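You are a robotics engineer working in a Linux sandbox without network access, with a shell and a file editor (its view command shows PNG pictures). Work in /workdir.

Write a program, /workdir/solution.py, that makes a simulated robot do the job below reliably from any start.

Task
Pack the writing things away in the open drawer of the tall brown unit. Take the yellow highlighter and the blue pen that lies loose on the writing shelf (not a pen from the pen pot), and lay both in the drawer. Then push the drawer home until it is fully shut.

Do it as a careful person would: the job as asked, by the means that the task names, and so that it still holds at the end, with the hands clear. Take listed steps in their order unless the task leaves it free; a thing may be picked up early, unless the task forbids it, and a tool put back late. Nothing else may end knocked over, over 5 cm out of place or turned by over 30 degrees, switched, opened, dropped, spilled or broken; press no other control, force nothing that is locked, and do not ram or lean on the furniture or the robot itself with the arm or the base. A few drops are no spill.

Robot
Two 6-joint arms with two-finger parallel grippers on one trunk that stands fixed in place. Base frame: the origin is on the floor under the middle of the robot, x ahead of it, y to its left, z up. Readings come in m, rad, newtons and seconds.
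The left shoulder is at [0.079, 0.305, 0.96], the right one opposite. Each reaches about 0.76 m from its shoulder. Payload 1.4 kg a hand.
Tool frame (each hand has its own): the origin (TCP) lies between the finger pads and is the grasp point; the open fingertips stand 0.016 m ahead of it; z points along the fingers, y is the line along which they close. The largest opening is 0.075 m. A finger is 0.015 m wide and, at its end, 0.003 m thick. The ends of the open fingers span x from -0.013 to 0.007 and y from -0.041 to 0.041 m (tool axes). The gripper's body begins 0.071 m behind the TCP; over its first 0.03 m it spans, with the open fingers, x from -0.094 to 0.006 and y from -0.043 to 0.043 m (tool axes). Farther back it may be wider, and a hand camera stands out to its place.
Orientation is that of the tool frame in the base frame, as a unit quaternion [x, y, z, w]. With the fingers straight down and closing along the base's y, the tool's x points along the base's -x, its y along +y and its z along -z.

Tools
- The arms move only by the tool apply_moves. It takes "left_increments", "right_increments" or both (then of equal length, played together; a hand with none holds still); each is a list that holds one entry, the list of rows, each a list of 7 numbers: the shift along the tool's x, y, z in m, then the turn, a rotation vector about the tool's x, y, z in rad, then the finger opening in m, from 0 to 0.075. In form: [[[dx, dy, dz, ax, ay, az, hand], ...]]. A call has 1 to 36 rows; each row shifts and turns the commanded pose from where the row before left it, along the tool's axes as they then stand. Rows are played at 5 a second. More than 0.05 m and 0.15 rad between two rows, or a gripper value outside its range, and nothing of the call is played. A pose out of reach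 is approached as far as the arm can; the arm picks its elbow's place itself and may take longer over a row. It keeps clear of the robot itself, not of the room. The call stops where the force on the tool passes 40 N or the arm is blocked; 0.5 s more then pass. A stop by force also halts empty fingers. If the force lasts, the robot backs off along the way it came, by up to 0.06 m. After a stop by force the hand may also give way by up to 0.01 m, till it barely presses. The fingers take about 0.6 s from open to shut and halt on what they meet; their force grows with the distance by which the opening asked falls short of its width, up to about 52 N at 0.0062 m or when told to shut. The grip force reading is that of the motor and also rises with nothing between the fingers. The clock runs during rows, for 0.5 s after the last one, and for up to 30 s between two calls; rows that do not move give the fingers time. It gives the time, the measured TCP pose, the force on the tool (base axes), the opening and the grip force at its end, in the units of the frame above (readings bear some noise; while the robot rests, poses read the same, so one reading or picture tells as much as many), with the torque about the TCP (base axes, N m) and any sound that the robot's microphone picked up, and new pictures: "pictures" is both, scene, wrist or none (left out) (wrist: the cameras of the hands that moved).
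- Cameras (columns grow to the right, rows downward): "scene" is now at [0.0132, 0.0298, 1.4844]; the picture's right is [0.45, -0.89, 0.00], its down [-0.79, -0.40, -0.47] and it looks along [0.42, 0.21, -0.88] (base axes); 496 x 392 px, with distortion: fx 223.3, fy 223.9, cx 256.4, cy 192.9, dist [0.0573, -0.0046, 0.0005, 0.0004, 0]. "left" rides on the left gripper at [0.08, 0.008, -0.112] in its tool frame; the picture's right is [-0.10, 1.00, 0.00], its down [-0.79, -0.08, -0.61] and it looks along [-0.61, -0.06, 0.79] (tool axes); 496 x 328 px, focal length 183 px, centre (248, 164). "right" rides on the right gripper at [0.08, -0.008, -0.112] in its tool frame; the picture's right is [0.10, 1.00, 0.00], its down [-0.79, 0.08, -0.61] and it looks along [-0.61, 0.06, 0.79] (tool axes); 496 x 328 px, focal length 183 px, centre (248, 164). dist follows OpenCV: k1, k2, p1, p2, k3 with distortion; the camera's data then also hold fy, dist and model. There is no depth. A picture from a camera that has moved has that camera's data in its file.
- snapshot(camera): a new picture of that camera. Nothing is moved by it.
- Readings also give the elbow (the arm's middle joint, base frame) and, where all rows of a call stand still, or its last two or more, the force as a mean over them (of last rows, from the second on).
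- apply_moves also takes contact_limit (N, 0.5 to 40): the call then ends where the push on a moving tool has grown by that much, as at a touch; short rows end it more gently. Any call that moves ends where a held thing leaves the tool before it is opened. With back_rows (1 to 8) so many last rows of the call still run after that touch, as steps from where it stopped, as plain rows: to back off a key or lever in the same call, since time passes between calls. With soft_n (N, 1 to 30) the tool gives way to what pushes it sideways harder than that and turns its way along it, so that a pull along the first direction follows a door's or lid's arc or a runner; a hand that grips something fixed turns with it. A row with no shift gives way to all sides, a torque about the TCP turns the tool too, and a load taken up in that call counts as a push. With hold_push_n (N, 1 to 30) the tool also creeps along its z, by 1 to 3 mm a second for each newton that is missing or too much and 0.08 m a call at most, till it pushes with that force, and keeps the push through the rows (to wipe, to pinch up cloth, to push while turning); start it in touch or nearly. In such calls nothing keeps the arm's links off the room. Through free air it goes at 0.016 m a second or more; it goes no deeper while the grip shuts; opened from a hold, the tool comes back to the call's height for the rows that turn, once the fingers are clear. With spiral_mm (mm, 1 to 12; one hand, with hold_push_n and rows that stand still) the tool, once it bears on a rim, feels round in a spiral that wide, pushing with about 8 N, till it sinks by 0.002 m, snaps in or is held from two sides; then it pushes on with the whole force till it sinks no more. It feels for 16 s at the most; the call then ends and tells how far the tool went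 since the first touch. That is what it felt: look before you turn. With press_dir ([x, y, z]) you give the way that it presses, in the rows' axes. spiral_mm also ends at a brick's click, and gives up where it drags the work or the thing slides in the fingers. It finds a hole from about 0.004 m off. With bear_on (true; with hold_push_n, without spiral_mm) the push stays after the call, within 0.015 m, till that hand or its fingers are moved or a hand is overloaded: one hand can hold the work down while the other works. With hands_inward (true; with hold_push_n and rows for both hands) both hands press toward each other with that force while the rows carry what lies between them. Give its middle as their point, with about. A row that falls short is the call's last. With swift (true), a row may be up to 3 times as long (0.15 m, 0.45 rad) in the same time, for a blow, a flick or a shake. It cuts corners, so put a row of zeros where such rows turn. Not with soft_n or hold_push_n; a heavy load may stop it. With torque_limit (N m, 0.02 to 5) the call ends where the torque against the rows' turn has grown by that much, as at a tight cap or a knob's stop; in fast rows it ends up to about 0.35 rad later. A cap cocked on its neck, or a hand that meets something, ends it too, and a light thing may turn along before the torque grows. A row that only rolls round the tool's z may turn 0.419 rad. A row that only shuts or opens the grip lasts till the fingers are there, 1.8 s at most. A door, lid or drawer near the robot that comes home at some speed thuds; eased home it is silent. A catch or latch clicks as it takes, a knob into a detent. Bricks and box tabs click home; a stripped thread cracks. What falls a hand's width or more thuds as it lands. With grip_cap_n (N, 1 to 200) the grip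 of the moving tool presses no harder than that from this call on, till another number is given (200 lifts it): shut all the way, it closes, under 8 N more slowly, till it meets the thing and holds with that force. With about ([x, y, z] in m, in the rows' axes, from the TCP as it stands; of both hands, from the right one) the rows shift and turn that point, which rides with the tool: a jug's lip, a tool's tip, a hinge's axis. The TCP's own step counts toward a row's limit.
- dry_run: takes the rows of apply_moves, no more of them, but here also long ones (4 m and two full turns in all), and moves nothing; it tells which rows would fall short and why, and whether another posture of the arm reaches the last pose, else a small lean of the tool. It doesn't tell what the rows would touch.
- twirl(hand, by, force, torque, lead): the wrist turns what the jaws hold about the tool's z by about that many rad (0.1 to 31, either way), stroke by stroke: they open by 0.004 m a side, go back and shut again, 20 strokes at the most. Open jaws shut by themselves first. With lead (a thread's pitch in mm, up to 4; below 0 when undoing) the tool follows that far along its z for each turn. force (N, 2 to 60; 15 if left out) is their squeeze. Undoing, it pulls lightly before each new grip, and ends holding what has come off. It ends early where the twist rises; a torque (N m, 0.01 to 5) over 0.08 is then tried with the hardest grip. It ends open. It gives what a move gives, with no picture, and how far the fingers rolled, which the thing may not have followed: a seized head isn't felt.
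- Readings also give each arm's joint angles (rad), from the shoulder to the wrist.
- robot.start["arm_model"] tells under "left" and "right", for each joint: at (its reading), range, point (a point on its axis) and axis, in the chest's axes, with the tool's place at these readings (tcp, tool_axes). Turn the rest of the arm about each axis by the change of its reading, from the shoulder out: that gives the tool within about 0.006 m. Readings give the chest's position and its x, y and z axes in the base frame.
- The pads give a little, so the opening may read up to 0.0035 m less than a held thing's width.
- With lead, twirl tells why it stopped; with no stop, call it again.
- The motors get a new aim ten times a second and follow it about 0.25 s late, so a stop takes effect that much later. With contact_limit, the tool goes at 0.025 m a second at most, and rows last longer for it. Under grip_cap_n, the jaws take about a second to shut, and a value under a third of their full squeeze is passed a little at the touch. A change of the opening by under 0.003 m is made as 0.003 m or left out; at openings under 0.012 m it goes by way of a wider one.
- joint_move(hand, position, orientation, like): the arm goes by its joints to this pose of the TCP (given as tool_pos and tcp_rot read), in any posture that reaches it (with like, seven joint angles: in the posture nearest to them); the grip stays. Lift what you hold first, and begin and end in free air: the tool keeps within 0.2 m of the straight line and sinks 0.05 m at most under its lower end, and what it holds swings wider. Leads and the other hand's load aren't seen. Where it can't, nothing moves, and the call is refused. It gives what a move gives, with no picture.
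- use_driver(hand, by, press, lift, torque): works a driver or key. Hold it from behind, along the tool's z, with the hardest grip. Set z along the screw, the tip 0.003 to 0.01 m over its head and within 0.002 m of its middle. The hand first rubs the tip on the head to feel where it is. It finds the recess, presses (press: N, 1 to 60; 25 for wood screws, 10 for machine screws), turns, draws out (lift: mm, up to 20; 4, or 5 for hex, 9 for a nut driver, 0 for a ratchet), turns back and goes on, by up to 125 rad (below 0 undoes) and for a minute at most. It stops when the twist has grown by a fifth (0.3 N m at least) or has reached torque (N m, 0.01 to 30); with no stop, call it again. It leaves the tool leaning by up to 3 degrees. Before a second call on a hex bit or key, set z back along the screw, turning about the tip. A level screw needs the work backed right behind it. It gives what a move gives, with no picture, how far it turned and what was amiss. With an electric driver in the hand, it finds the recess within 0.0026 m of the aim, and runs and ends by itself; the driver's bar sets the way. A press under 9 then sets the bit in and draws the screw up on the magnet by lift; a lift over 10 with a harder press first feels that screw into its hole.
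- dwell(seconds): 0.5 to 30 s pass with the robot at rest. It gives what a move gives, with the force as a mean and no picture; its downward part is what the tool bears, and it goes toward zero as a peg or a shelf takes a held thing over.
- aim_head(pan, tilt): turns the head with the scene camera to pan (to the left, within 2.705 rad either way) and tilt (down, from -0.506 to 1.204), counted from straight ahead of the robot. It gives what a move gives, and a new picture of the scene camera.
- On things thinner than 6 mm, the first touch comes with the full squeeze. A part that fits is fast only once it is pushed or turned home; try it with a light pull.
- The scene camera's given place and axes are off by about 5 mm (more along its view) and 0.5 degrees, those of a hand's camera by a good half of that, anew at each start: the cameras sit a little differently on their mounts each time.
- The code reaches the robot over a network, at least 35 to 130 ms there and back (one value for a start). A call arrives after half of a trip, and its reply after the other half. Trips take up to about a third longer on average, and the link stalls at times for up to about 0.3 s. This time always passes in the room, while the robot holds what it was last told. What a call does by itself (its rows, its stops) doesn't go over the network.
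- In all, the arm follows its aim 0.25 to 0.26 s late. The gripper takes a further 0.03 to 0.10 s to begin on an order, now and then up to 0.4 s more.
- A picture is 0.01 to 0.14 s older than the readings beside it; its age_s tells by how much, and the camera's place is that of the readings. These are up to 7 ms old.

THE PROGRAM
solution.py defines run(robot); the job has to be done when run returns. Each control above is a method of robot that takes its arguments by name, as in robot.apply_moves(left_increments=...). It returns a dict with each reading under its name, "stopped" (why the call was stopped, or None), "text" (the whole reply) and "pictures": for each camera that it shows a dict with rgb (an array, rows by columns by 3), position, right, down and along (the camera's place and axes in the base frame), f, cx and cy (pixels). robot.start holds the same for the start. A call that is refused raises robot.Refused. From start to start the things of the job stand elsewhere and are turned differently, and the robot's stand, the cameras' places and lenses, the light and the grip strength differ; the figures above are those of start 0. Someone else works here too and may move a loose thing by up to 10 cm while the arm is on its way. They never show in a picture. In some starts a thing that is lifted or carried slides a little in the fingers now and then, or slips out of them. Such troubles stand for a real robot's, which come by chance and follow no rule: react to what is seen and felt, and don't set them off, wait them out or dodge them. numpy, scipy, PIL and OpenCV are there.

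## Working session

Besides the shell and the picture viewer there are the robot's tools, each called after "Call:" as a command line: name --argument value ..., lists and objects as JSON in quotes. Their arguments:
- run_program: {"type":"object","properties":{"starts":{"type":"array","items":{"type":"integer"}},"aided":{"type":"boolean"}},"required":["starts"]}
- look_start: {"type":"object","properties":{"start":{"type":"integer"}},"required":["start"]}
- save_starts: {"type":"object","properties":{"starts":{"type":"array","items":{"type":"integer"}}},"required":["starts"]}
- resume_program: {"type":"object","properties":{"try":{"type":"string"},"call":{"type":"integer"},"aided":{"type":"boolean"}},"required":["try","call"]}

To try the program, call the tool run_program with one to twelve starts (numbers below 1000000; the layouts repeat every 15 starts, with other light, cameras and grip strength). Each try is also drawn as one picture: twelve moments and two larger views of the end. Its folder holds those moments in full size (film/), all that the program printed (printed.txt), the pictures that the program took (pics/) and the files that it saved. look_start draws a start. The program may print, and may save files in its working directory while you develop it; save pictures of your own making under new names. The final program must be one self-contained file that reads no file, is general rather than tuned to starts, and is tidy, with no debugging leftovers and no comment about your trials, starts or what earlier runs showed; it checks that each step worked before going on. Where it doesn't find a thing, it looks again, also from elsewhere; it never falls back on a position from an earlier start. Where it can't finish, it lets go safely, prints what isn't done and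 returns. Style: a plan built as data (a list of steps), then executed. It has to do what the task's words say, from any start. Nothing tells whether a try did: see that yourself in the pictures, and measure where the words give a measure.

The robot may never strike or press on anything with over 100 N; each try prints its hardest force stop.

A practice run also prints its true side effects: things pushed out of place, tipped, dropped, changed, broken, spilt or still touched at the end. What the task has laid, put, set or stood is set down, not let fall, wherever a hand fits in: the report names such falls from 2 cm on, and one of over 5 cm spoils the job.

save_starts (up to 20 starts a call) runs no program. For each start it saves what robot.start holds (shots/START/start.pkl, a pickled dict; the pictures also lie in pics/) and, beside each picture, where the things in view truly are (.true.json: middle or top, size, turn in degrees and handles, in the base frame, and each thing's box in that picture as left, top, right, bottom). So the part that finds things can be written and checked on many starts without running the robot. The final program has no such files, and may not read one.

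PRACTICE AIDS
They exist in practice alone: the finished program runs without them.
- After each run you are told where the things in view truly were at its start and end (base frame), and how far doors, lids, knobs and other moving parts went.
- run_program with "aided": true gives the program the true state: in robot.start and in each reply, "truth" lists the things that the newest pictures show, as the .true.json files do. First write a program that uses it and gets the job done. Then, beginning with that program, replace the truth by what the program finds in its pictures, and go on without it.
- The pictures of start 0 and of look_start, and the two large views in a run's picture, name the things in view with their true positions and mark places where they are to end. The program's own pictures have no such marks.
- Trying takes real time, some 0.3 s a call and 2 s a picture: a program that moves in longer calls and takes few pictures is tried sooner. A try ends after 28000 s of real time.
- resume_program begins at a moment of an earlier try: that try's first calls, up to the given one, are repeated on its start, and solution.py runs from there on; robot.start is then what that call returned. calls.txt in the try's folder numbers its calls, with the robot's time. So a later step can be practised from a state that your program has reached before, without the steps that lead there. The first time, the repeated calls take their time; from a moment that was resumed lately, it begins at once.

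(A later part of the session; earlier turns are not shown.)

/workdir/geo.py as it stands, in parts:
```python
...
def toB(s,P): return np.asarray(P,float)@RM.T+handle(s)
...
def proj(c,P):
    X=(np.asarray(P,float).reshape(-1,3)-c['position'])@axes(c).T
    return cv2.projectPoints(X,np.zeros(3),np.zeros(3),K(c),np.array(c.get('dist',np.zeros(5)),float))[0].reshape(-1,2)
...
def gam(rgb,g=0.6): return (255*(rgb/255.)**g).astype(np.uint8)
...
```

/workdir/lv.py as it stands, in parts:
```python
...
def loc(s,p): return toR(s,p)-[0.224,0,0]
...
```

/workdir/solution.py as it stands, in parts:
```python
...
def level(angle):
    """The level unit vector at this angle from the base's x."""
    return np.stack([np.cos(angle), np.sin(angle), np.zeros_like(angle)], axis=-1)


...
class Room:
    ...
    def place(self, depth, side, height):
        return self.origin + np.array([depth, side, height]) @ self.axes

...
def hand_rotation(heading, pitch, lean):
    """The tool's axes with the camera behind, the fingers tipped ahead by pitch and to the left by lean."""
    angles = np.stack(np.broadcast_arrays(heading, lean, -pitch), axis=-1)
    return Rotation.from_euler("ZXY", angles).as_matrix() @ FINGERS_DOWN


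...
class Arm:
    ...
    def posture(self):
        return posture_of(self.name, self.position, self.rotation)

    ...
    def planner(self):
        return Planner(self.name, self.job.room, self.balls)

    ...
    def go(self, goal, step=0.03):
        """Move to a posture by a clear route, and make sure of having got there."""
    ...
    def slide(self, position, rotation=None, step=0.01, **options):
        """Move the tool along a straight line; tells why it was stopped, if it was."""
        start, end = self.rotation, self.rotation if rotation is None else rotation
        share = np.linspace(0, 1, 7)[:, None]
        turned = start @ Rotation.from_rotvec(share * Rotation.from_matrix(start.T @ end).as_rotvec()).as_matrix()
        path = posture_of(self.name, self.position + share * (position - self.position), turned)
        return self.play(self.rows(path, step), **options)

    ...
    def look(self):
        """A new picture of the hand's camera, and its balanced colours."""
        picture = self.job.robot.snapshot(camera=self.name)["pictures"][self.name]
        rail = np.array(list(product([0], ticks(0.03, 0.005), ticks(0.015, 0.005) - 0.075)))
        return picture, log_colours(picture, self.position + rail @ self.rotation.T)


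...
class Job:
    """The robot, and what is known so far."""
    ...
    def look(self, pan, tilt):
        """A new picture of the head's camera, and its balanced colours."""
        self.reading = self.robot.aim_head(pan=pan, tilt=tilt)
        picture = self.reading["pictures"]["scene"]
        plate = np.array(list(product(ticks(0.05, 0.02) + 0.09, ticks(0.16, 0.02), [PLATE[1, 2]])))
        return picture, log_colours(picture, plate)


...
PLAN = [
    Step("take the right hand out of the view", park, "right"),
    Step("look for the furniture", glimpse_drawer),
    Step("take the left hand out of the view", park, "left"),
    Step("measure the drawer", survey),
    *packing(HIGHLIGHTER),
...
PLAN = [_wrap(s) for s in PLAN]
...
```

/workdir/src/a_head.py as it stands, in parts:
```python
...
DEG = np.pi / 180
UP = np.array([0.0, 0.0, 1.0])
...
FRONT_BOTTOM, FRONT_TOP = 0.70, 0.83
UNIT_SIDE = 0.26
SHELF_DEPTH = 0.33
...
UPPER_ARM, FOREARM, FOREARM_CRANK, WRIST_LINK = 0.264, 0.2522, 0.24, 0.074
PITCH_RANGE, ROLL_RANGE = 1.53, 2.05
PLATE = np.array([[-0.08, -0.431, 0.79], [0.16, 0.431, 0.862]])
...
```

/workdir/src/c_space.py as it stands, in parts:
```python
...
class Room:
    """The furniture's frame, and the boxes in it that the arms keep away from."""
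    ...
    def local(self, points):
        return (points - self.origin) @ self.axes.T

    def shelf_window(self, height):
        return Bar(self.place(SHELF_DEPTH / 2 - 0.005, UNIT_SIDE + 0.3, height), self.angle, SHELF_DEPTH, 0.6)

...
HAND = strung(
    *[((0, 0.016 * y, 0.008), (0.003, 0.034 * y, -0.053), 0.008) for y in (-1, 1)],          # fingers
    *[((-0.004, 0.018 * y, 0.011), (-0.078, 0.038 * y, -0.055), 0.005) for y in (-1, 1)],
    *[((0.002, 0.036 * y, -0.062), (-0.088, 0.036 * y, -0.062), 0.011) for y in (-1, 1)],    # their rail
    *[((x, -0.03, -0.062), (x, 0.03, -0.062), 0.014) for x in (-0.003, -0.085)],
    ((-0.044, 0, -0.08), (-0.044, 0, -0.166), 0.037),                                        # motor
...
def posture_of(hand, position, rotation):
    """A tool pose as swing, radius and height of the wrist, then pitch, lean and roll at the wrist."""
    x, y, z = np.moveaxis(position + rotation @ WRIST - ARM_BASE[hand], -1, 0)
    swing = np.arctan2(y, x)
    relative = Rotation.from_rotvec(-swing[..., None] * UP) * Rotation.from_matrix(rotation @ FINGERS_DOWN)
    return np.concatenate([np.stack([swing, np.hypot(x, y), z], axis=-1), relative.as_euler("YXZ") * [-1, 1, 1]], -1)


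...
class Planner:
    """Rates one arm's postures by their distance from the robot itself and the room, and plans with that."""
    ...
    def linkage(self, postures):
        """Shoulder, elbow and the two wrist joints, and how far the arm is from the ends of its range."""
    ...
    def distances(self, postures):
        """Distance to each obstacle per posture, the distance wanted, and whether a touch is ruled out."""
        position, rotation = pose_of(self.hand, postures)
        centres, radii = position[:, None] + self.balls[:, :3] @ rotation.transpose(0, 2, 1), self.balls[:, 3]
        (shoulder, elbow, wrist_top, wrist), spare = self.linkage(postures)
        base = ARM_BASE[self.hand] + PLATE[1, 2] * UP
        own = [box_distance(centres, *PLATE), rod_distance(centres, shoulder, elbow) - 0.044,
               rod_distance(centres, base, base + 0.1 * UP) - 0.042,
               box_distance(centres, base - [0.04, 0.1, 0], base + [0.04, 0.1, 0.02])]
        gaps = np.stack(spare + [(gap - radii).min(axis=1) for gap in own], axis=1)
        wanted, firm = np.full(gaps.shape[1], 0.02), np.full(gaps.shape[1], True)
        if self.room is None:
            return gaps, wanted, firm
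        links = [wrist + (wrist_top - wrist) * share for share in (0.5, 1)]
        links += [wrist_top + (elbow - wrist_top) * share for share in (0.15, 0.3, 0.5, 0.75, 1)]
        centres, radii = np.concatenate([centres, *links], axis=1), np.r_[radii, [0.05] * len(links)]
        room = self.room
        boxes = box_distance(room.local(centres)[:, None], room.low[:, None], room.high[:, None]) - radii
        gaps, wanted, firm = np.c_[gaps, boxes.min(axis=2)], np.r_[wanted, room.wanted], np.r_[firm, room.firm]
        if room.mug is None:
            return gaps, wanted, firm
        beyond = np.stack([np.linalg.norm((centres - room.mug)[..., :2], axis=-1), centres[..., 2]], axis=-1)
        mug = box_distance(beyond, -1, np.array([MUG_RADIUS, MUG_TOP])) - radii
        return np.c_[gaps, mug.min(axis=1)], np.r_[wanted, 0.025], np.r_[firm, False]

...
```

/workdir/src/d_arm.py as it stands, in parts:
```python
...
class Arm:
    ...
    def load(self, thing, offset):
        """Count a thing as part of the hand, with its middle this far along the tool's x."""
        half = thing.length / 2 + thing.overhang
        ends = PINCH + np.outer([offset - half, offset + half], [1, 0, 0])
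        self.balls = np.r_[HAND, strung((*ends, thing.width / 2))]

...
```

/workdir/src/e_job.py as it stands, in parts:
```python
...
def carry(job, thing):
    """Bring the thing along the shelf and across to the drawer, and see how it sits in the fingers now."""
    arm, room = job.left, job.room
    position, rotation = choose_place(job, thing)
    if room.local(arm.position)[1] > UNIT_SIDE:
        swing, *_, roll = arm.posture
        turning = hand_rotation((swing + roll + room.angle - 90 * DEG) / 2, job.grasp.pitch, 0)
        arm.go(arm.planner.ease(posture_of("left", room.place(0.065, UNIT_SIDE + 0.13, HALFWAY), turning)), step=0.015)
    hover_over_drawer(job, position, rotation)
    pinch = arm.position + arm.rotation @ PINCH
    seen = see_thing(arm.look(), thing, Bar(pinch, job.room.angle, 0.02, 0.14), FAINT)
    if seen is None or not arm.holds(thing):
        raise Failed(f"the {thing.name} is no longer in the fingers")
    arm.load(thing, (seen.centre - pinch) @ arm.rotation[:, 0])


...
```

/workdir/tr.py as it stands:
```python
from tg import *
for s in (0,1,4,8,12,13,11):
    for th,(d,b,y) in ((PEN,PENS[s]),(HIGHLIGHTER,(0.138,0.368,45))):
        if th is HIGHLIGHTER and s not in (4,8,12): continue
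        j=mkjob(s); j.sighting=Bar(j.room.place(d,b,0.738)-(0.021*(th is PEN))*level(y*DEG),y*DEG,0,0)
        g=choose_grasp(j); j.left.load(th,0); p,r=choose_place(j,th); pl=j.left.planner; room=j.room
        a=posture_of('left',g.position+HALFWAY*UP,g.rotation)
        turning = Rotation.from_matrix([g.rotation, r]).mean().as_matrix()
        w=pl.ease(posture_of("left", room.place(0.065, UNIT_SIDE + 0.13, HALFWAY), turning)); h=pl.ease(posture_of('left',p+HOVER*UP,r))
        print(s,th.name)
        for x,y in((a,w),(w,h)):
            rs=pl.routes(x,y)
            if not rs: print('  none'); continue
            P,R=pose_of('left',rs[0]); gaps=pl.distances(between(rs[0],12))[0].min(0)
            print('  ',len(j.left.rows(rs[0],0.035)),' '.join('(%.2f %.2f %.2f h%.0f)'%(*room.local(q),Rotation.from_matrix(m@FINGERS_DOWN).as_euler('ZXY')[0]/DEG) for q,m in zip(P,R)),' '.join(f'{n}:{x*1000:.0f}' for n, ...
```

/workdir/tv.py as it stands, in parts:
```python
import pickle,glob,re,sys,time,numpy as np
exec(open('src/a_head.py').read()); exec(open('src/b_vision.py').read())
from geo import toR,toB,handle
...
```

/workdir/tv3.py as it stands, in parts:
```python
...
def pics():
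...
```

View /workdir/runs/014_start20/film.png

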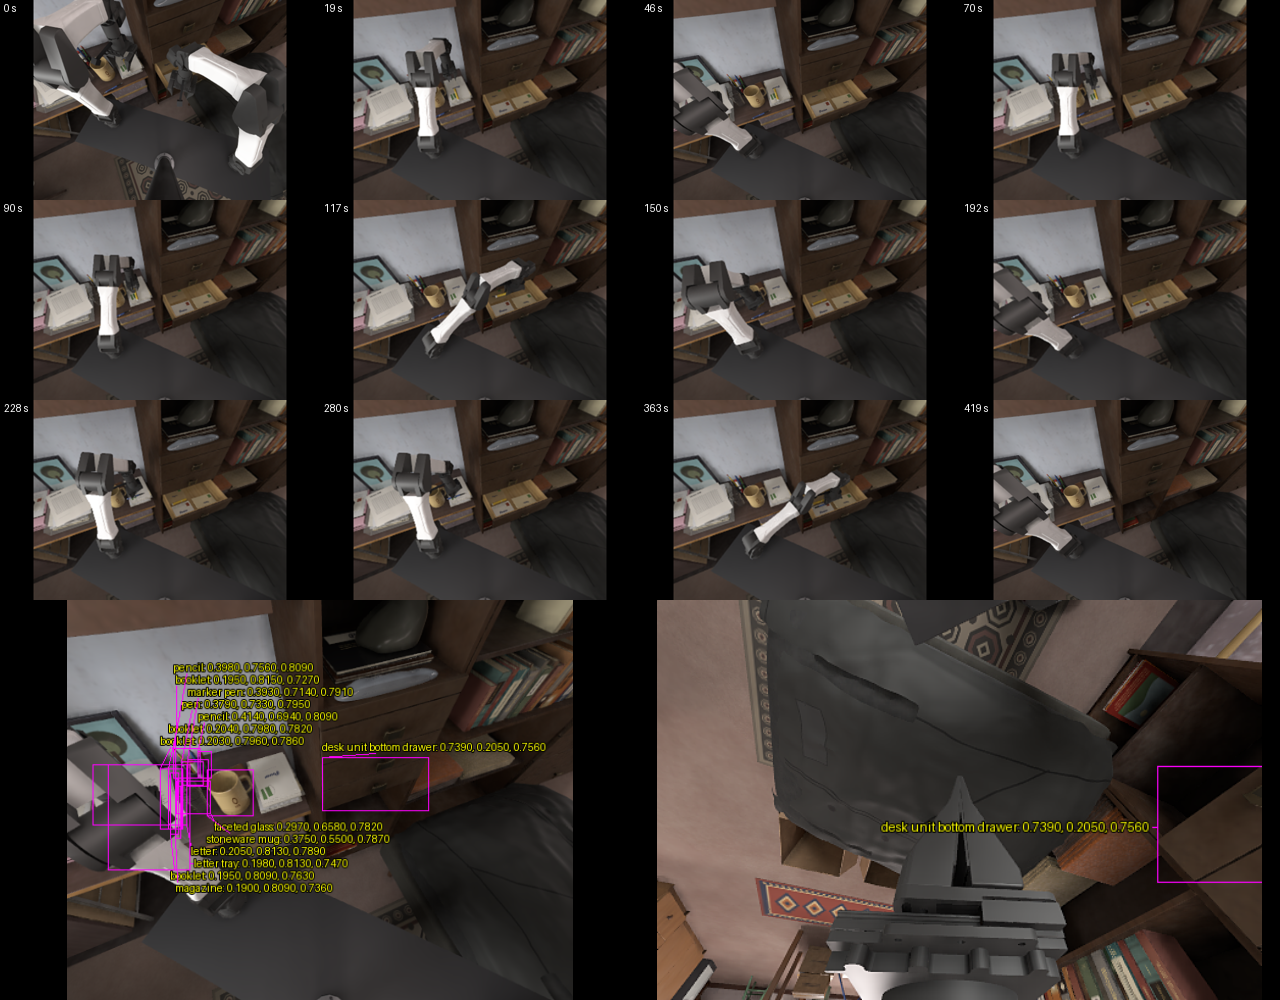

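```bash
cd /workdir && cat > tb.py <<'E'
from lv import *
exec(open('src/d_arm.py').read())
s=20; L=pickle.load(open('runs/014_start20/log.pkl','rb')); prev=None
R=Room(toB(s,[0.224,0,0]),45*DEG,0.19); pl=Planner('left',R,HAND)
NAMES='reach roll pitch plate upper col foot unit handles wall cupb front dl dr chair tray glass pot mug'.split()
def po(r): return posture_of('left',np.array(r['left_tool_pos']),Rotation.from_quat(r['left_tcp_rot']).as_matrix())
for n,k,r in L:
    if n=='apply_moves' and 'left_increments' in k:
        if r['stopped'] and 'blocked' in r['stopped']:
            p=po(r); J,_=pl.linkage(p[None]); print(r['stopped']); print('joints',r['left_joint angles'],'elbow',loc(s,r['left_elbow']),'model',[R.local(j[0,0]) for j in J])
            print(' '.join(f'{n}:{x*1000:.0f}' for n,x in zip(NAMES,pl.distances(p[None])[0][0]) if x<0.07))
            P=np.array(prev['left_tool_pos']); Q=Rotation.from_quat(prev['left_tcp_rot']).as_matrix()
            if k is not None and 'first' not in dir():
              first=1
              for i,row in enumerate(k['left_increments'][0]):
                P=P+Q@row[:3]; Q=Q@Rotation.from_rotvec(row[3:6]).as_matrix(); p=posture_of('left',P,Q); J,_=pl.linkage(p[None])
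                print('  ',i+1,R.local(P),'elbow',R.local(J[1][0,0]),'wtop',R.local(J[2][0,0]),'wrist',R.local(J[3][0,0]),'unit %.3f'%pl.distances(p[None])[0][0][7],p[3:]/DEG)
        prev=r
print(L[0][2]['arm_model']['left'])
E
python3 tb.py
```

```text
stopped in row 9 (left hand): the arm was blocked (forearm on something outside); the commanded pose is now the measured one
joints [0.229, 0.25, 0.0, 2.023, 0.876, 1.532, -0.674] elbow [-0.202  0.476  1.216] model [array([-0.237,  0.531,  0.96 ]), array([-0.202,  0.476,  1.216]), array([-0.083,  0.284,  1.103]), array([-0.083,  0.284,  1.029])]
pitch:65 unit:36
   1 [0.043 0.412 0.837] elbow [-0.146  0.492  1.206] wtop [0.045 0.387 1.08 ] wrist [0.049 0.385 1.006] unit 0.056 [  2.781  -5.134 -53.933]
   2 [0.009 0.414 0.842] elbow [-0.164  0.495  1.212] wtop [0.02  0.379 1.084] wrist [0.02  0.379 1.01 ] unit 0.056 [  0.14   -3.288 -49.952]
   3 [-0.024  0.413  0.848] elbow [-0.182  0.499  1.217] wtop [-0.008  0.369  1.088] wrist [-0.01   0.37   1.014] unit 0.056 [ -2.086  -1.851 -46.424]
   4 [-0.055  0.4    0.854] elbow [-0.198  0.501  1.22 ] wtop [-0.041  0.35   1.093] wrist [-0.044  0.353  1.019] unit 0.043 [ -3.175  -1.508 -44.172]
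   5 [-0.078  0.384  0.859] elbow [-0.208  0.501  1.221] wtop [-0.068  0.332  1.097] wrist [-0.071  0.335  1.023] unit 0.043 [ -3.435  -1.353 -41.915]
   6 [-0.08   0.35   0.861] elbow [-0.204  0.487  1.218] wtop [-0.076  0.304  1.101] wrist [-0.077  0.306  1.027] unit 0.038 [ -1.332  -1.75  -40.   ]
   7 [-0.085  0.316  0.863] elbow [-0.203  0.473  1.215] wtop [-0.087  0.278  1.104] wrist [-0.086  0.277  1.03 ] unit 0.038 [  0.698  -2.133 -38.152]
   8 [-0.089  0.282  0.865] elbow [-0.2    0.455  1.21 ] wtop [-0.094  0.251  1.108] wrist [-0.093  0.248  1.034] unit 0.043 [  2.435  -2.439 -35.904]
   9 [-0.089  0.247  0.868] elbow [-0.194  0.434  1.202] wtop [-0.095  0.222  1.111] wrist [-0.093  0.217  1.037] unit 0.041 [  3.805  -2.645 -33.03 ]
   10 [-0.091  0.213  0.87 ] elbow [-0.19   0.413  1.192] wtop [-0.097  0.192  1.113] wrist [-0.094  0.186  1.04 ] unit 0.043 [  5.153  -2.849 -30.202]
   11 [-0.094  0.179  0.873] elbow [-0.188  0.392  1.179] wtop [-0.1    0.164  1.116] wrist [-0.097  0.156  1.043] unit 0.046 [  6.508  -3.009 -27.256]
   12 [-0.095  0.144  0.875] elbow [-0.184  0.369  1.162] wtop [-0.101  0.135  1.119] wrist [-0.098  0.125  1.046] unit 0.048 [  7.967  -2.996 -23.65 ]
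   13 [-0.098  0.11   0.878] elbow [-0.182  0.346  1.14 ] wtop [-0.104  0.106  1.122] wrist [-0.1    0.095  1.049] unit 0.051 [  9.407  -2.984 -20.09 ]
   14 [-0.103  0.075  0.881] elbow [-0.179  0.319  1.108] wtop [-0.108  0.078  1.125] wrist [-0.104  0.065  1.052] unit 0.056 [ 10.829  -2.971 -16.576]
   15 [-0.103  0.075  0.881] elbow [-0.179  0.319  1.108] wtop [-0.108  0.078  1.125] wrist [-0.104  0.065  1.052] unit 0.056 [ 10.829  -2.971 -16.576]
stopped in row 9 (left hand): the arm was blocked; the commanded pose is now the measured one
joints [0.213, 0.246, 0.0, 2.021, 0.894, 1.496, -0.552] elbow [-0.202  0.477  1.216] model [array([-0.237,  0.531,  0.96 ]), array([-0.201,  0.477,  1.216]), array([-0.079,  0.286,  1.104]), array([-0.08 ,  0.288,  1.03 ])]
pitch:64 unit:33
stopped in row 10 (left hand): the arm was blocked (forearm on something outside); the commanded pose is now the measured one
joints [0.239, 0.264, 0.0, 1.977, 0.974, 1.452, -0.572] elbow [-0.201  0.472  1.215] model [array([-0.237,  0.531,  0.96 ]), array([-0.201,  0.472,  1.215]), array([-0.082,  0.276,  1.109]), array([-0.085,  0.281,  1.036])]
pitch:56 unit:33
{'at': [-0.11764, 0.03281, 0.0, 1.76278, 1.3343, 1.56643, -0.12933], 'range': [[-2.58309, 3.01942], [-1.53589, 2.05949], [0.0, 0.0], [0.03491, 3.05433], [-1.53589, 1.53589], [0.03491, 3.10669], [-2.05949, 2.05949]], 'point': [[0.06, 0.3, -0.0409], [0.0799, 0.3023, 0.0], [0.0799, 0.3023, 0.0], [0.0885, 0.3033, 0.2639], [0.3389, 0.3329, 0.2678], [0.379, 0.3377, 0.1942], [0.3402, 0.3329, 0.1585]], 'axis': [[0.0, 0.0, -1.0], [-0.1173, 0.9931, 0.0], [0.0, 0.0, 0.0], [-0.1173, 0.9931, 0.0], [-0.1173, 0.9931, 0.0], [0.993, 0.1173, 0.0119], [-0.0123, 0.003, 0.9999]], 'slides': [False, False, False, False, False, False, False], 'tcp': [0.2978,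 0.3331, 0.0269], 'tool_axes': [[-0.9999, 0.0117, -0.0123], [0.0117, 0.9999, -0.0029], [0.0123, -0.003, -0.9999]]}
```

```bash
cd /workdir && ls runs/014_start20/film/ && python3 -c "
import cv2,glob,numpy as np
f=sorted(glob.glob('runs/014_start20/film/*'))
g=lambda i:cv2.resize((255*(cv2.imread(f[i])/255.)**.6).astype(np.uint8),None,fx=1.5,fy=1.5,interpolation=cv2.INTER_CUBIC)
cv2.imwrite('view/a.png',np.hstack([g(8),g(5)]))"
```

```text
00_0s.png
01_19s.png
02_46s.png
03_70s.png
04_90s.png
05_117s.png
06_150s.png
07_192s.png
08_228s.png
09_280s.png
10_363s.png
11_419s.png
```

View /workdir/view/a.png

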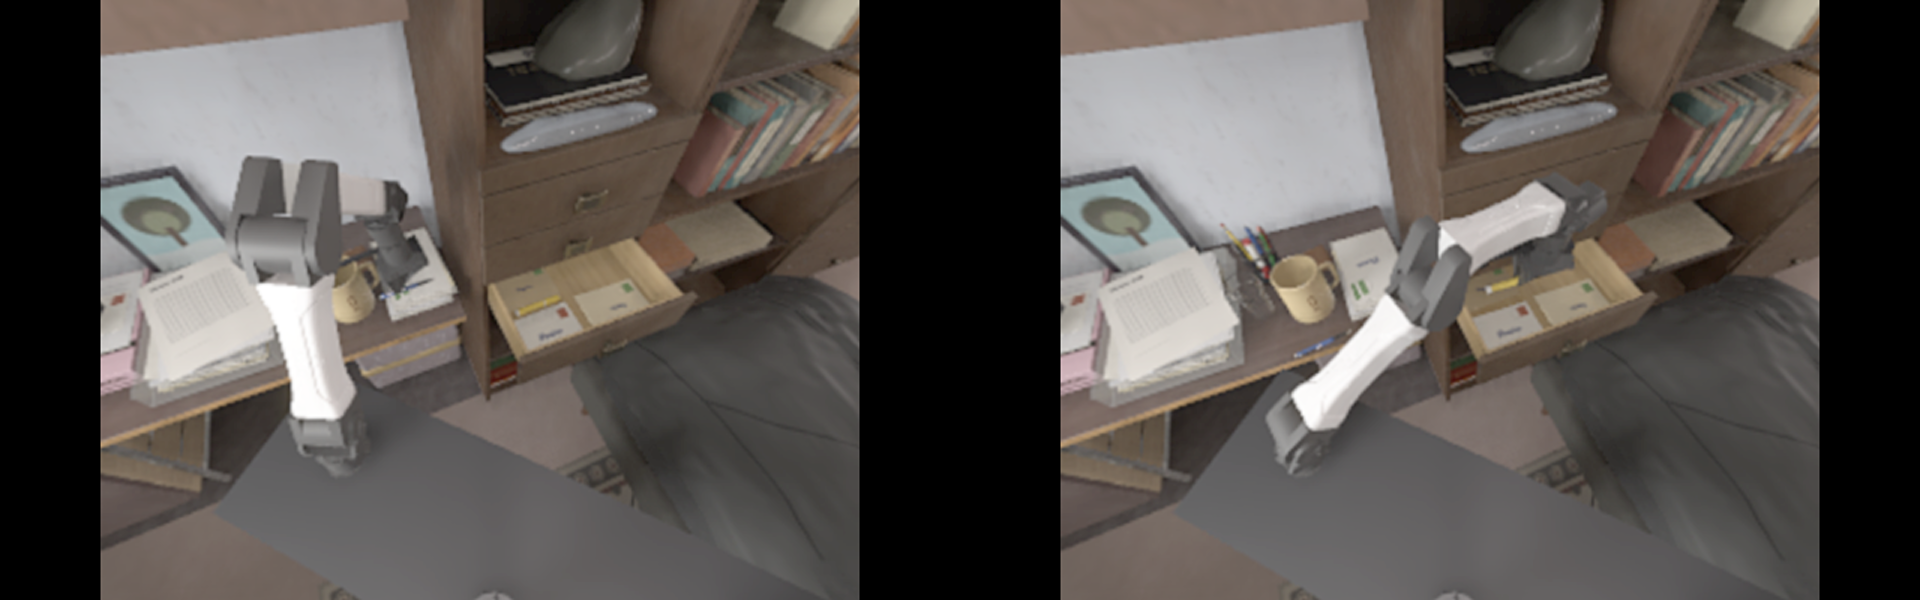

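```bash
cd /workdir && cat src/[a-e]_*.py > solution.py && cat >> solution.py <<'E'
import pickle
def run(robot):
    job = Job(robot); pics=[]
    for st in PLAN[:4]: st.action(job, st.argument)
    arm = job.left
    tr = robot.start['truth']; tr = tr['things'] if isinstance(tr, dict) else tr
    h = [t for t in tr if t['name']=='desk unit bottom drawer'][0]['handles'][0]
    job.room = room = Room(np.array([h[0],h[1],0])+0.224*level(45*DEG),45*DEG,0.19)
    arm.opening = 0.01
    for a, b, he in [((-0.14,0.31,0.87),(-0.03,0.31,0.87),-50),((-0.14,0.31,0.97),(-0.03,0.31,0.97),-50),((-0.06,0.42,0.87),(-0.06,0.26,0.87),-50),((-0.15,0.16,0.89),(-0.03,0.16,0.89),-45),((0.04,0.44,0.87),(0.04,0.28,0.87),45)]:
        try:
            arm.go(posture_of('left', room.place(*a), hand_rotation(he*DEG, 0, 0)))
            for lim in (12,16):
                st = arm.slide(room.place(*b), step=0.004, contact_limit=lim)
                J,_=arm.planner.linkage(arm.posture[None])
                print(room.local(arm.position).round(3), 'wtop', room.local(J[2][0,0]).round(3), job.reading['left_ft_force'], (st or '')[15:90])
                if st and 'blocked' in st: break
            pics.append((job.look(0.4,0.8)[0], arm.look()[0], job.reading))
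            arm.slide(room.place(*a))
        except Failed as e: print(a, e)
    pickle.dump(pics,open('pics.pkl','wb'))
E
```

```text
(no output)
```

Call:
run_program --starts '[20]' --aided true

```text
start 20: the program ran to its end; ended at 84 s after 42 calls; force stops 0; side effects: none; picture: runs/015_start20/film.png
truly, at the start (base frame, m): pen middle [0.279, 0.467, 0.725], turned -38.0 degrees; desk unit drawer1 top [0.638, 0.103, 0.733], turned -45.0 degrees; highlighter middle [0.46, 0.445, 0.751], turned 45.0 degrees; desk unit bottom drawer middle [0.598, 0.063, 0.756], slid to 0.2 (shut 0.0, open 0.3); envelope middle [0.475, 0.08, 0.735], turned -47.0 degrees; stoneware mug middle [0.375, 0.55, 0.787], turned -30.0 degrees; envelope middle [0.518, 0.476, 0.741], turned 136.0 degrees; envelope middle [0.519, 0.478, 0.742], turned 142.0 degrees; booklet middle [0.516, 0.479, 0.737], turned 136.0 degrees; booklet middle [0.509, 0.48, 0.729], turned 132.0 degrees; envelope middle [0.516, 0.469, 0.725], turned 139.0 degrees; envelope middle [0.518, 0.478, 0.732], turned 142.0 degrees; booklet middle [0.512, 0.484, 0.722], turned 135.0 degrees; envelope middle [0.574, 0.177, 0.733], turned -44.0 degrees; envelope middle [0.608, -0.056, 0.734], turned -44.0 degrees; faceted glass middle [0.297, 0.658, 0.782], turned 45.0 degrees
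truly, at the end (base frame, m): pen middle [0.279, 0.467, 0.725], turned -38.0 degrees; desk unit drawer1 top [0.638, 0.103, 0.733], turned -45.0 degrees; highlighter middle [0.46, 0.445, 0.751], turned 45.0 degrees; desk unit bottom drawer middle [0.598, 0.063, 0.756], slid to 0.2 (shut 0.0, open 0.3); envelope middle [0.518, 0.476, 0.741], turned 136.0 degrees; envelope middle [0.519, 0.478, 0.742], turned 142.0 degrees; booklet middle [0.516, 0.479, 0.737], turned 136.0 degrees; envelope middle [0.516, 0.469, 0.725], turned 139.0 degrees; envelope middle [0.518, 0.478, 0.732], turned 142.0 degrees; booklet middle [0.509, 0.48, 0.729], turned 132.0 degrees; booklet middle [0.512, 0.484, 0.722], turned 135.0 degrees; envelope middle [0.574, 0.177, 0.733], turned -44.0 degrees; stoneware mug middle [0.375, 0.55, 0.787], turned -30.0 degrees; envelope middle [0.475, 0.08, 0.735], turned -47.0 degrees; envelope middle [0.473, 0.079, 0.733], turned -44.0 degrees; desk unit second drawer middle [0.739, 0.204, 0.882], slid to 0.0 (shut 0.0, open 0.3)
truly, parts that move: desk unit bottom drawer slides from 0 (shut) to 300 (open) mm: 200 at the start, 200 to 200 on the way, 200 at the end; desk unit second drawer slides from 0 (shut) to 300 (open) mm: 0 at the start, 0 to 0 on the way, 0 at the end; desk unit top drawer slides from 0 (shut) to 300 (open) mm: -0 at the start, -0 to 0.1 on the way, 0.1 at the end
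[-0.08   0.312  0.875] wtop [-0.081  0.262  1.114] [1.0, -1.9, 0.3] 21 (left hand): the force on the tool changed by as much as was asked; the 
[-0.082  0.319  0.88 ] wtop [-0.079  0.259  1.117] [2.0, -0.9, 1.2] 7 (left hand): the force on the tool changed by as much as was asked; the c
[-0.078  0.314  0.977] wtop [-0.081  0.267  1.217] [1.3, -0.7, 1.2] 21 (left hand): the force on the tool changed by as much as was asked; the 
[-0.082  0.323  0.984] wtop [-0.079  0.263  1.22 ] [0.7, -2.0, 2.4] 8 (left hand): the force on the tool changed by as much as was asked; the c
[-0.062  0.34   0.873] wtop [-0.065  0.298  1.113] [1.5, 0.3, 1.1] 24 (left hand): the force on the tool changed by as much as was asked; the 
[-0.067  0.347  0.879] wtop [-0.064  0.296  1.117] [0.7, 0.5, 1.0] 5 (left hand): the force on the tool changed by as much as was asked; the c
[-0.08   0.17   0.899] wtop [-0.077  0.115  1.137] [2.5, -2.7, 1.2] 24 (left hand): the force on the tool changed by as much as was asked; the 
[-0.081  0.176  0.903] wtop [-0.075  0.111  1.138] [2.5, -1.6, 1.6] 5 (left hand): the force on the tool changed by as much as was asked; the c
[0.035 0.296 0.877] wtop [0.088 0.295 1.115] [-12.4, 1.9, 0.3] 
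[0.031 0.301 0.883] wtop [0.095 0.29  1.118] [-20.0, 3.4, 3.4]
```

```bash
cd /workdir && python3 - <<'E'
import pickle,cv2,numpy as np
from geo import *
P=pickle.load(open('runs/015_start20/pics.pkl','rb')); s=20
def draw(p,sc=1.6):
    im=cv2.resize(gam(p['rgb'],0.55)[...,::-1],None,fx=sc,fy=sc,interpolation=cv2.INTER_CUBIC).copy()
    for (d,b),col in (((0,0.26),(0,255,0)),((-0.03,0.245),(255,0,255))):
        X=toB(s,np.array([[d+.224,b,z] for z in np.arange(0.6,1.4,0.02)])); X=X[(X-p['position'])@p['along']>0.02]
        for q in proj(p,X): cv2.circle(im,tuple(np.clip(q*sc,-999,9999).astype(int).tolist()),1,col,-1)
    return im
cv2.imwrite('view/a.png',np.vstack([np.hstack([draw(P[0][0])[:450],draw(P[3][0])[:450]]),np.hstack([draw(P[0][1]),draw(P[3][1])])]))
E
```

```text
(no output)
```

View /workdir/view/a.png

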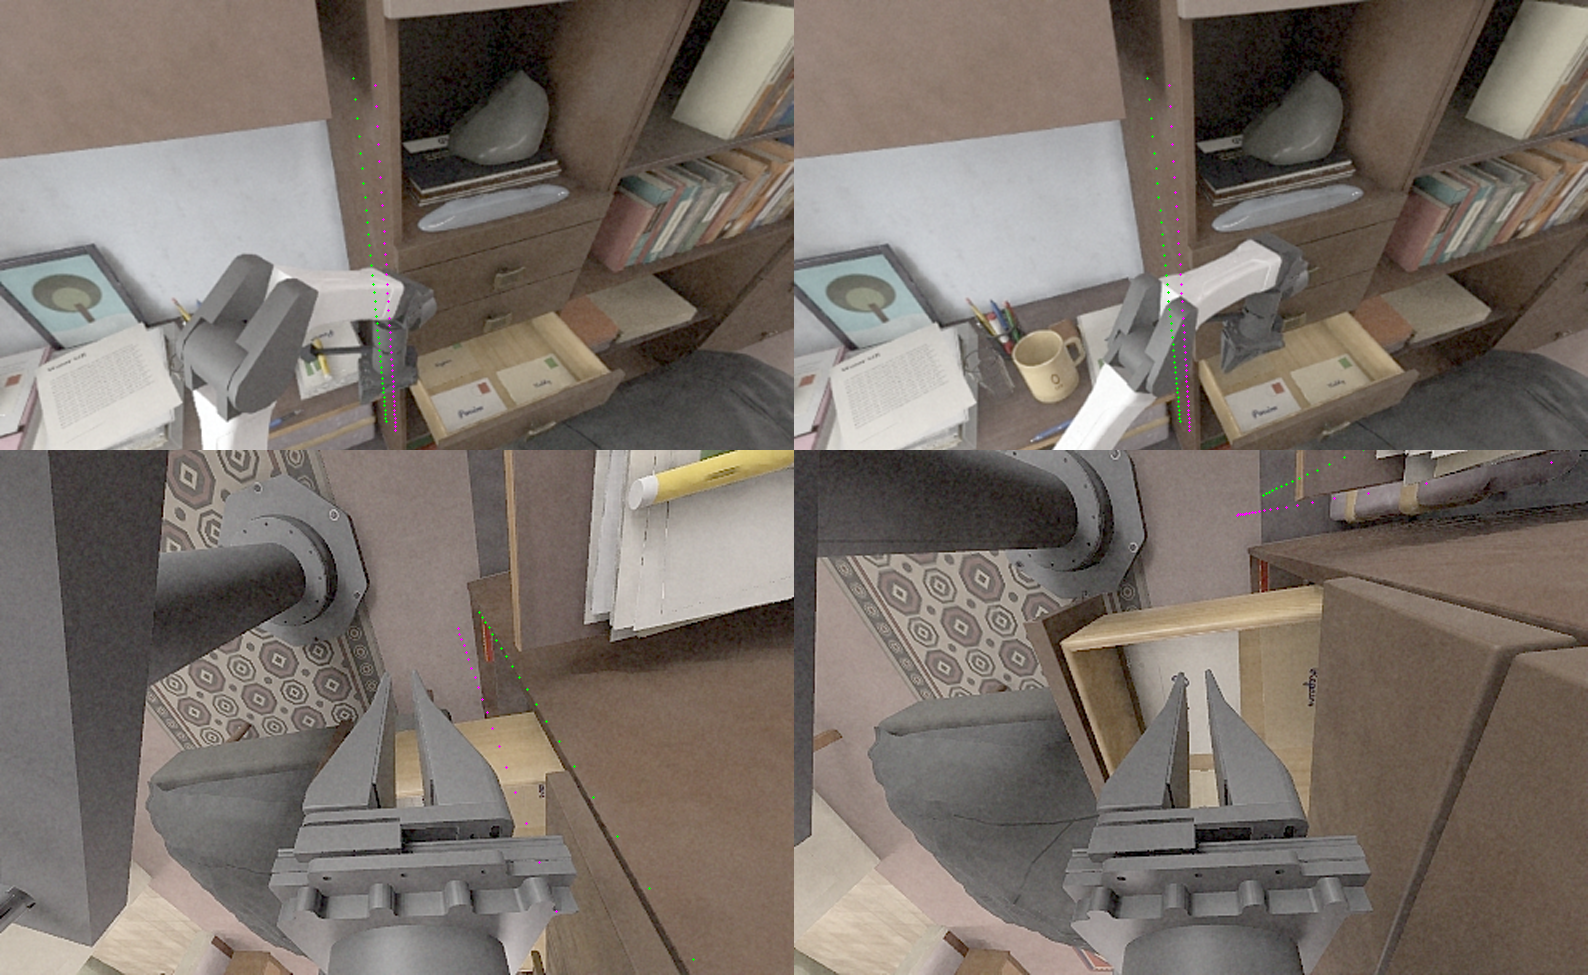

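```bash
cd /workdir && python3 - <<'E'
import pickle,cv2,numpy as np
from lv import *
from geo import *
P=pickle.load(open('runs/015_start20/pics.pkl','rb')); s=20; ims=[]
pl=Planner('left',None,HAND)
for p,_,r in P:
    po=posture_of('left',np.array(r['left_tool_pos']),Rotation.from_quat(r['left_tcp_rot']).as_matrix()); J,_=pl.linkage(po[None]); J=[j[0,0] for j in J]
    c=proj(p,J[2])[0]; x0,y0=int(c[0]-60),int(c[1]-45); sc=4
    im=cv2.resize(gam(p['rgb'],0.5)[y0:y0+120,x0:x0+110,::-1],None,fx=sc,fy=sc,interpolation=cv2.INTER_CUBIC).copy()
    def dot(X,col): q=(proj(p,X)[0]-[x0,y0]+0.5)*sc; cv2.circle(im,tuple(q.astype(int).tolist()),3,col,-1)
    for X in J[1:]+[np.array(r['left_tool_pos'])]: dot(X,(0,0,255))
    for k in (-0.05,0.05): dot(J[2]+k*level(po[0]+90*DEG),(0,255,0)); 
    dot(J[2]+0.05*level(po[0]),(255,0,0))
    ims.append(im)
cv2.imwrite('view/a.png',np.hstack([ims[0],ims[1],ims[3],ims[4]]))
E
```

```text
(no output)
```

View /workdir/view/a.png

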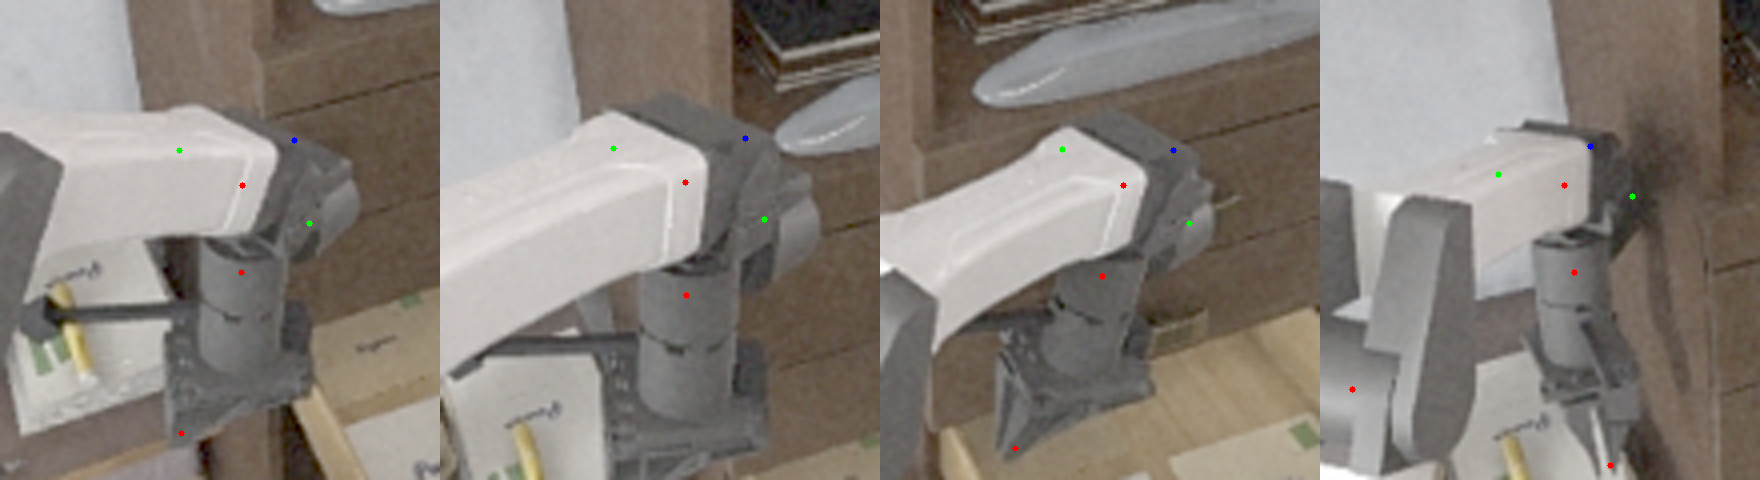

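```bash
cd /workdir && python3 - <<'E'
p='src/c_space.py'; s=open(p).read()
s=s.replace('''        links = [wrist + (wrist_top - wrist) * share for share in (0.5, 1)]
''','''        swing, pitch = postures[:, None, 0], postures[:, None, 3:4]
        links = [wrist + WRIST_MOTOR * (np.cos(pitch) * level(swing) + np.sin(pitch) * UP)]
        links += [wrist + (wrist_top - wrist) * share for share in (0, 0.5, 1)]
''')
s=s.replace("np.r_[radii, [0.05] * len(links)]","np.r_[radii, [LINK_RADIUS] * len(links)]")
s=s.replace("UNIT_SIDE + 0.3, height), self.angle, SHELF_DEPTH, 0.6)","UNIT_SIDE + 0.32, height), self.angle, SHELF_DEPTH, 0.64)")
open(p,'w').write(s)
p='src/a_head.py'; s=open(p).read()
s=s.replace("UNIT_SIDE = 0.26","UNIT_SIDE = 0.23")
s=s.replace("PITCH_RANGE, ROLL","WRIST_MOTOR, LINK_RADIUS = 0.06, 0.052\nPITCH_RANGE, ROLL")
open(p,'w').write(s)
p='src/e_job.py'; s=open(p).read()
s=s.replace("UNIT_SIDE + 0.13","UNIT_SIDE + 0.15")
open(p,'w').write(s)
E
sed -i 's/UNIT_SIDE + 0.13/UNIT_SIDE + 0.15/; s/turning = Rotation.from_matrix(\[g.rotation, r\]).mean().as_matrix()/turning = hand_rotation((a[0]+a[5]-45*DEG)\/2,g.pitch,0)/; s/if x<0.018/if x<0.018 or n in ("unit","handles")/; s/(0,1,4,8,12,13,11)/(0,4,8,12)/' tr.py; python3 tg.py; python3 tr.py
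```

```text
0 pen [0.034 0.551] h-34 l9 p15 mug:19 | [-0.107  0.045] h-45 l4 p15 front:17
0 hig [0.133 0.368] h45 l0 p10  | [-0.07   0.004] h-45 l14 p8 reach:18
1 pen [0.042 0.548] h-33 l12 p15 plate:18 mug:15 | [-0.106  0.045] h-45 l2 p15 front:20
1 hig [0.133 0.368] h45 l0 p10  | [-0.07   0.055] h-45 l14 p10 
2 pen [0.036 0.489] h-43 l3 p10 mug:17 | [-0.106  0.055] h-45 l2 p10 front:20
3 pen [0.026 0.602] h-46 l0 p10 plate:13 mug:19 | [-0.106  0.055] h-45 l2 p10 front:20
4 pen [0.036 0.504] h-37 l0 p5 plate:8 mug:9 | [-0.106  0.064] h-45 l2 p5 front:20
4 hig [0.133 0.368] h45 l0 p10  | [-0.07   0.065] h-45 l14 p10 
5 pen [0.022 0.536] h-38 l6 p10 mug:16 | [-0.107  0.055] h-45 l4 p10 front:17
6 pen [0.021 0.498] h-39 l3 p10 mug:20 | [-0.106  0.055] h-45 l2 p10 front:20
7 pen [0.044 0.588] h-47 l9 p5 roll:17 plate:19 mug:17 | [-0.106  0.014] h-45 l0 p5 reach:20
8 pen [0.034 0.585] h141 l3 p15 plate:11 tray:17 glass:19 | [-0.106  0.045] h-45 l2 p15 front:20
8 hig [0.133 0.368] h45 l0 p10  | [-0.07   0.065] h-45 l14 p10 
9 pen [0.032 0.571] h-45 l6 p10 mug:14 | [-0.107  0.055] h-45 l4 p10 front:17
10 pen [0.037 0.553] h-45 l9 p10 plate:15 mug:15 | [-0.106  0.055] h-45 l2 p10 front:20
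11 pen [0.039 0.4  ] h-42 l0 p10  | [-0.106  0.055] h-45 l2 p10 front:20
12 pen [0.041 0.548] h-37 l12 p10 mug:18 | [-0.107  0.065] h-45 l4 p10 reach:20 handles:21 front:17
12 hig [0.133 0.368] h45 l0 p10  | [-0.07   0.055] h-45 l14 p12 reach:21 handles:13
13 pen [0.029 0.549] h-48 l6 p10 roll:15 mug:12 | [-0.107  0.004] h-45 l4 p8 front:17
13 hig [0.133 0.368] h45 l0 p10  | [-0.07   0.004] h-45 l14 p6 handles:22
14 pen [0.025 0.527] h-64 l6 p5 plate:20 mug:17 | [-0.106  0.064] h-45 l2 p5 reach:21 front:20
0 pen
   5 (0.03 0.55 0.82 h-34) (0.04 0.52 0.83 h-34) (0.04 0.48 0.83 h-34) (0.05 0.45 0.83 h-35) (0.06 0.42 0.83 h-37) (0.06 0.38 0.82 h-39) unit:51 handles:255
   14 (0.06 0.38 0.82 h-39) (-0.03 0.38 0.84 h-40) (-0.10 0.35 0.85 h-48) (-0.12 0.27 0.86 h-53) (-0.12 0.16 0.88 h-51) (-0.11 0.04 0.89 h-46) unit:40 handles:35
4 pen
   8 (0.04 0.50 0.82 h-37) (0.06 0.50 0.88 h-63) (0.06 0.48 0.88 h-52) (0.06 0.45 0.86 h-46) (0.06 0.42 0.84 h-42) (0.06 0.39 0.82 h-39) plate:6 unit:42 handles:254
   14 (0.06 0.39 0.82 h-39) (-0.03 0.41 0.84 h-48) (-0.08 0.38 0.85 h-60) (-0.10 0.28 0.86 h-60) (-0.11 0.18 0.87 h-54) (-0.11 0.07 0.88 h-45) reach:18 unit:41 handles:37
4 highlighter
   6 (0.13 0.37 0.82 h45) (0.12 0.37 0.83 h36) (0.10 0.37 0.83 h27) (0.09 0.37 0.83 h18) (0.08 0.38 0.83 h9) (0.06 0.38 0.82 h-0) unit:50 handles:265
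   14 (0.06 0.38 0.82 h-0) (-0.02 0.39 0.84 h-23) (-0.07 0.35 0.85 h-43) (-0.08 0.25 0.86 h-51) (-0.09 0.16 0.87 h-50) (-0.09 0.06 0.88 h-47) unit:40 handles:35
8 pen
   12 (0.03 0.58 0.82 h141) (0.05 0.55 0.86 h126) (0.05 0.52 0.88 h102) (0.06 0.47 0.89 h82) (0.07 0.42 0.87 h64) (0.06 0.38 0.82 h48) plate:18 unit:70 handles:280
   22 (0.06 0.38 0.82 h48) (0.04 0.38 0.88 h-6) (-0.03 0.37 0.90 h-42) (-0.08 0.31 0.90 h-54) (-0.10 0.18 0.89 h-52) (-0.11 0.05 0.88 h-45) plate:16 upper:17 unit:39 handles:36
8 highlighter
   6 (0.13 0.37 0.82 h45) (0.12 0.37 0.83 h36) (0.10 0.37 0.83 h27) (0.09 0.37 0.83 h18) (0.08 0.38 0.83 h9) (0.07 0.38 0.82 h-0) unit:58 handles:266
   16 (0.07 0.38 0.82 h-0) (-0.01 0.38 0.83 h-25) (-0.05 0.37 0.85 h-49) (-0.08 0.29 0.86 h-55) (-0.09 0.18 0.87 h-52) (-0.09 0.06 0.88 h-47) unit:40 handles:35
12 pen
   5 (0.04 0.55 0.82 h-37) (0.04 0.52 0.82 h-36) (0.04 0.48 0.82 h-36) (0.05 0.45 0.82 h-38) (0.06 0.42 0.82 h-39) (0.07 0.38 0.83 h-41) unit:50 handles:253
   14 (0.07 0.38 0.83 h-41) (-0.03 0.38 0.84 h-40) (-0.10 0.36 0.85 h-46) (-0.12 0.28 0.86 h-51) (-0.12 0.18 0.87 h-50) (-0.12 0.08 0.88 h-46) reach:17 unit:41 handles:35
12 highlighter
   6 (0.13 0.37 0.82 h45) (0.12 0.37 0.83 h36) (0.10 0.37 0.83 h27) (0.09 0.38 0.83 h18) (0.08 0.38 0.83 h9) (0.06 0.38 0.82 h-0) unit:60 handles:266
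   14 (0.06 0.38 0.82 h-0) (-0.02 0.38 0.84 h-8) (-0.09 0.35 0.85 h-22) (-0.11 0.27 0.86 h-35) (-0.10 0.16 0.87 h-42) (-0.09 0.06 0.88 h-46) reach:17 unit:41 handles:36
```

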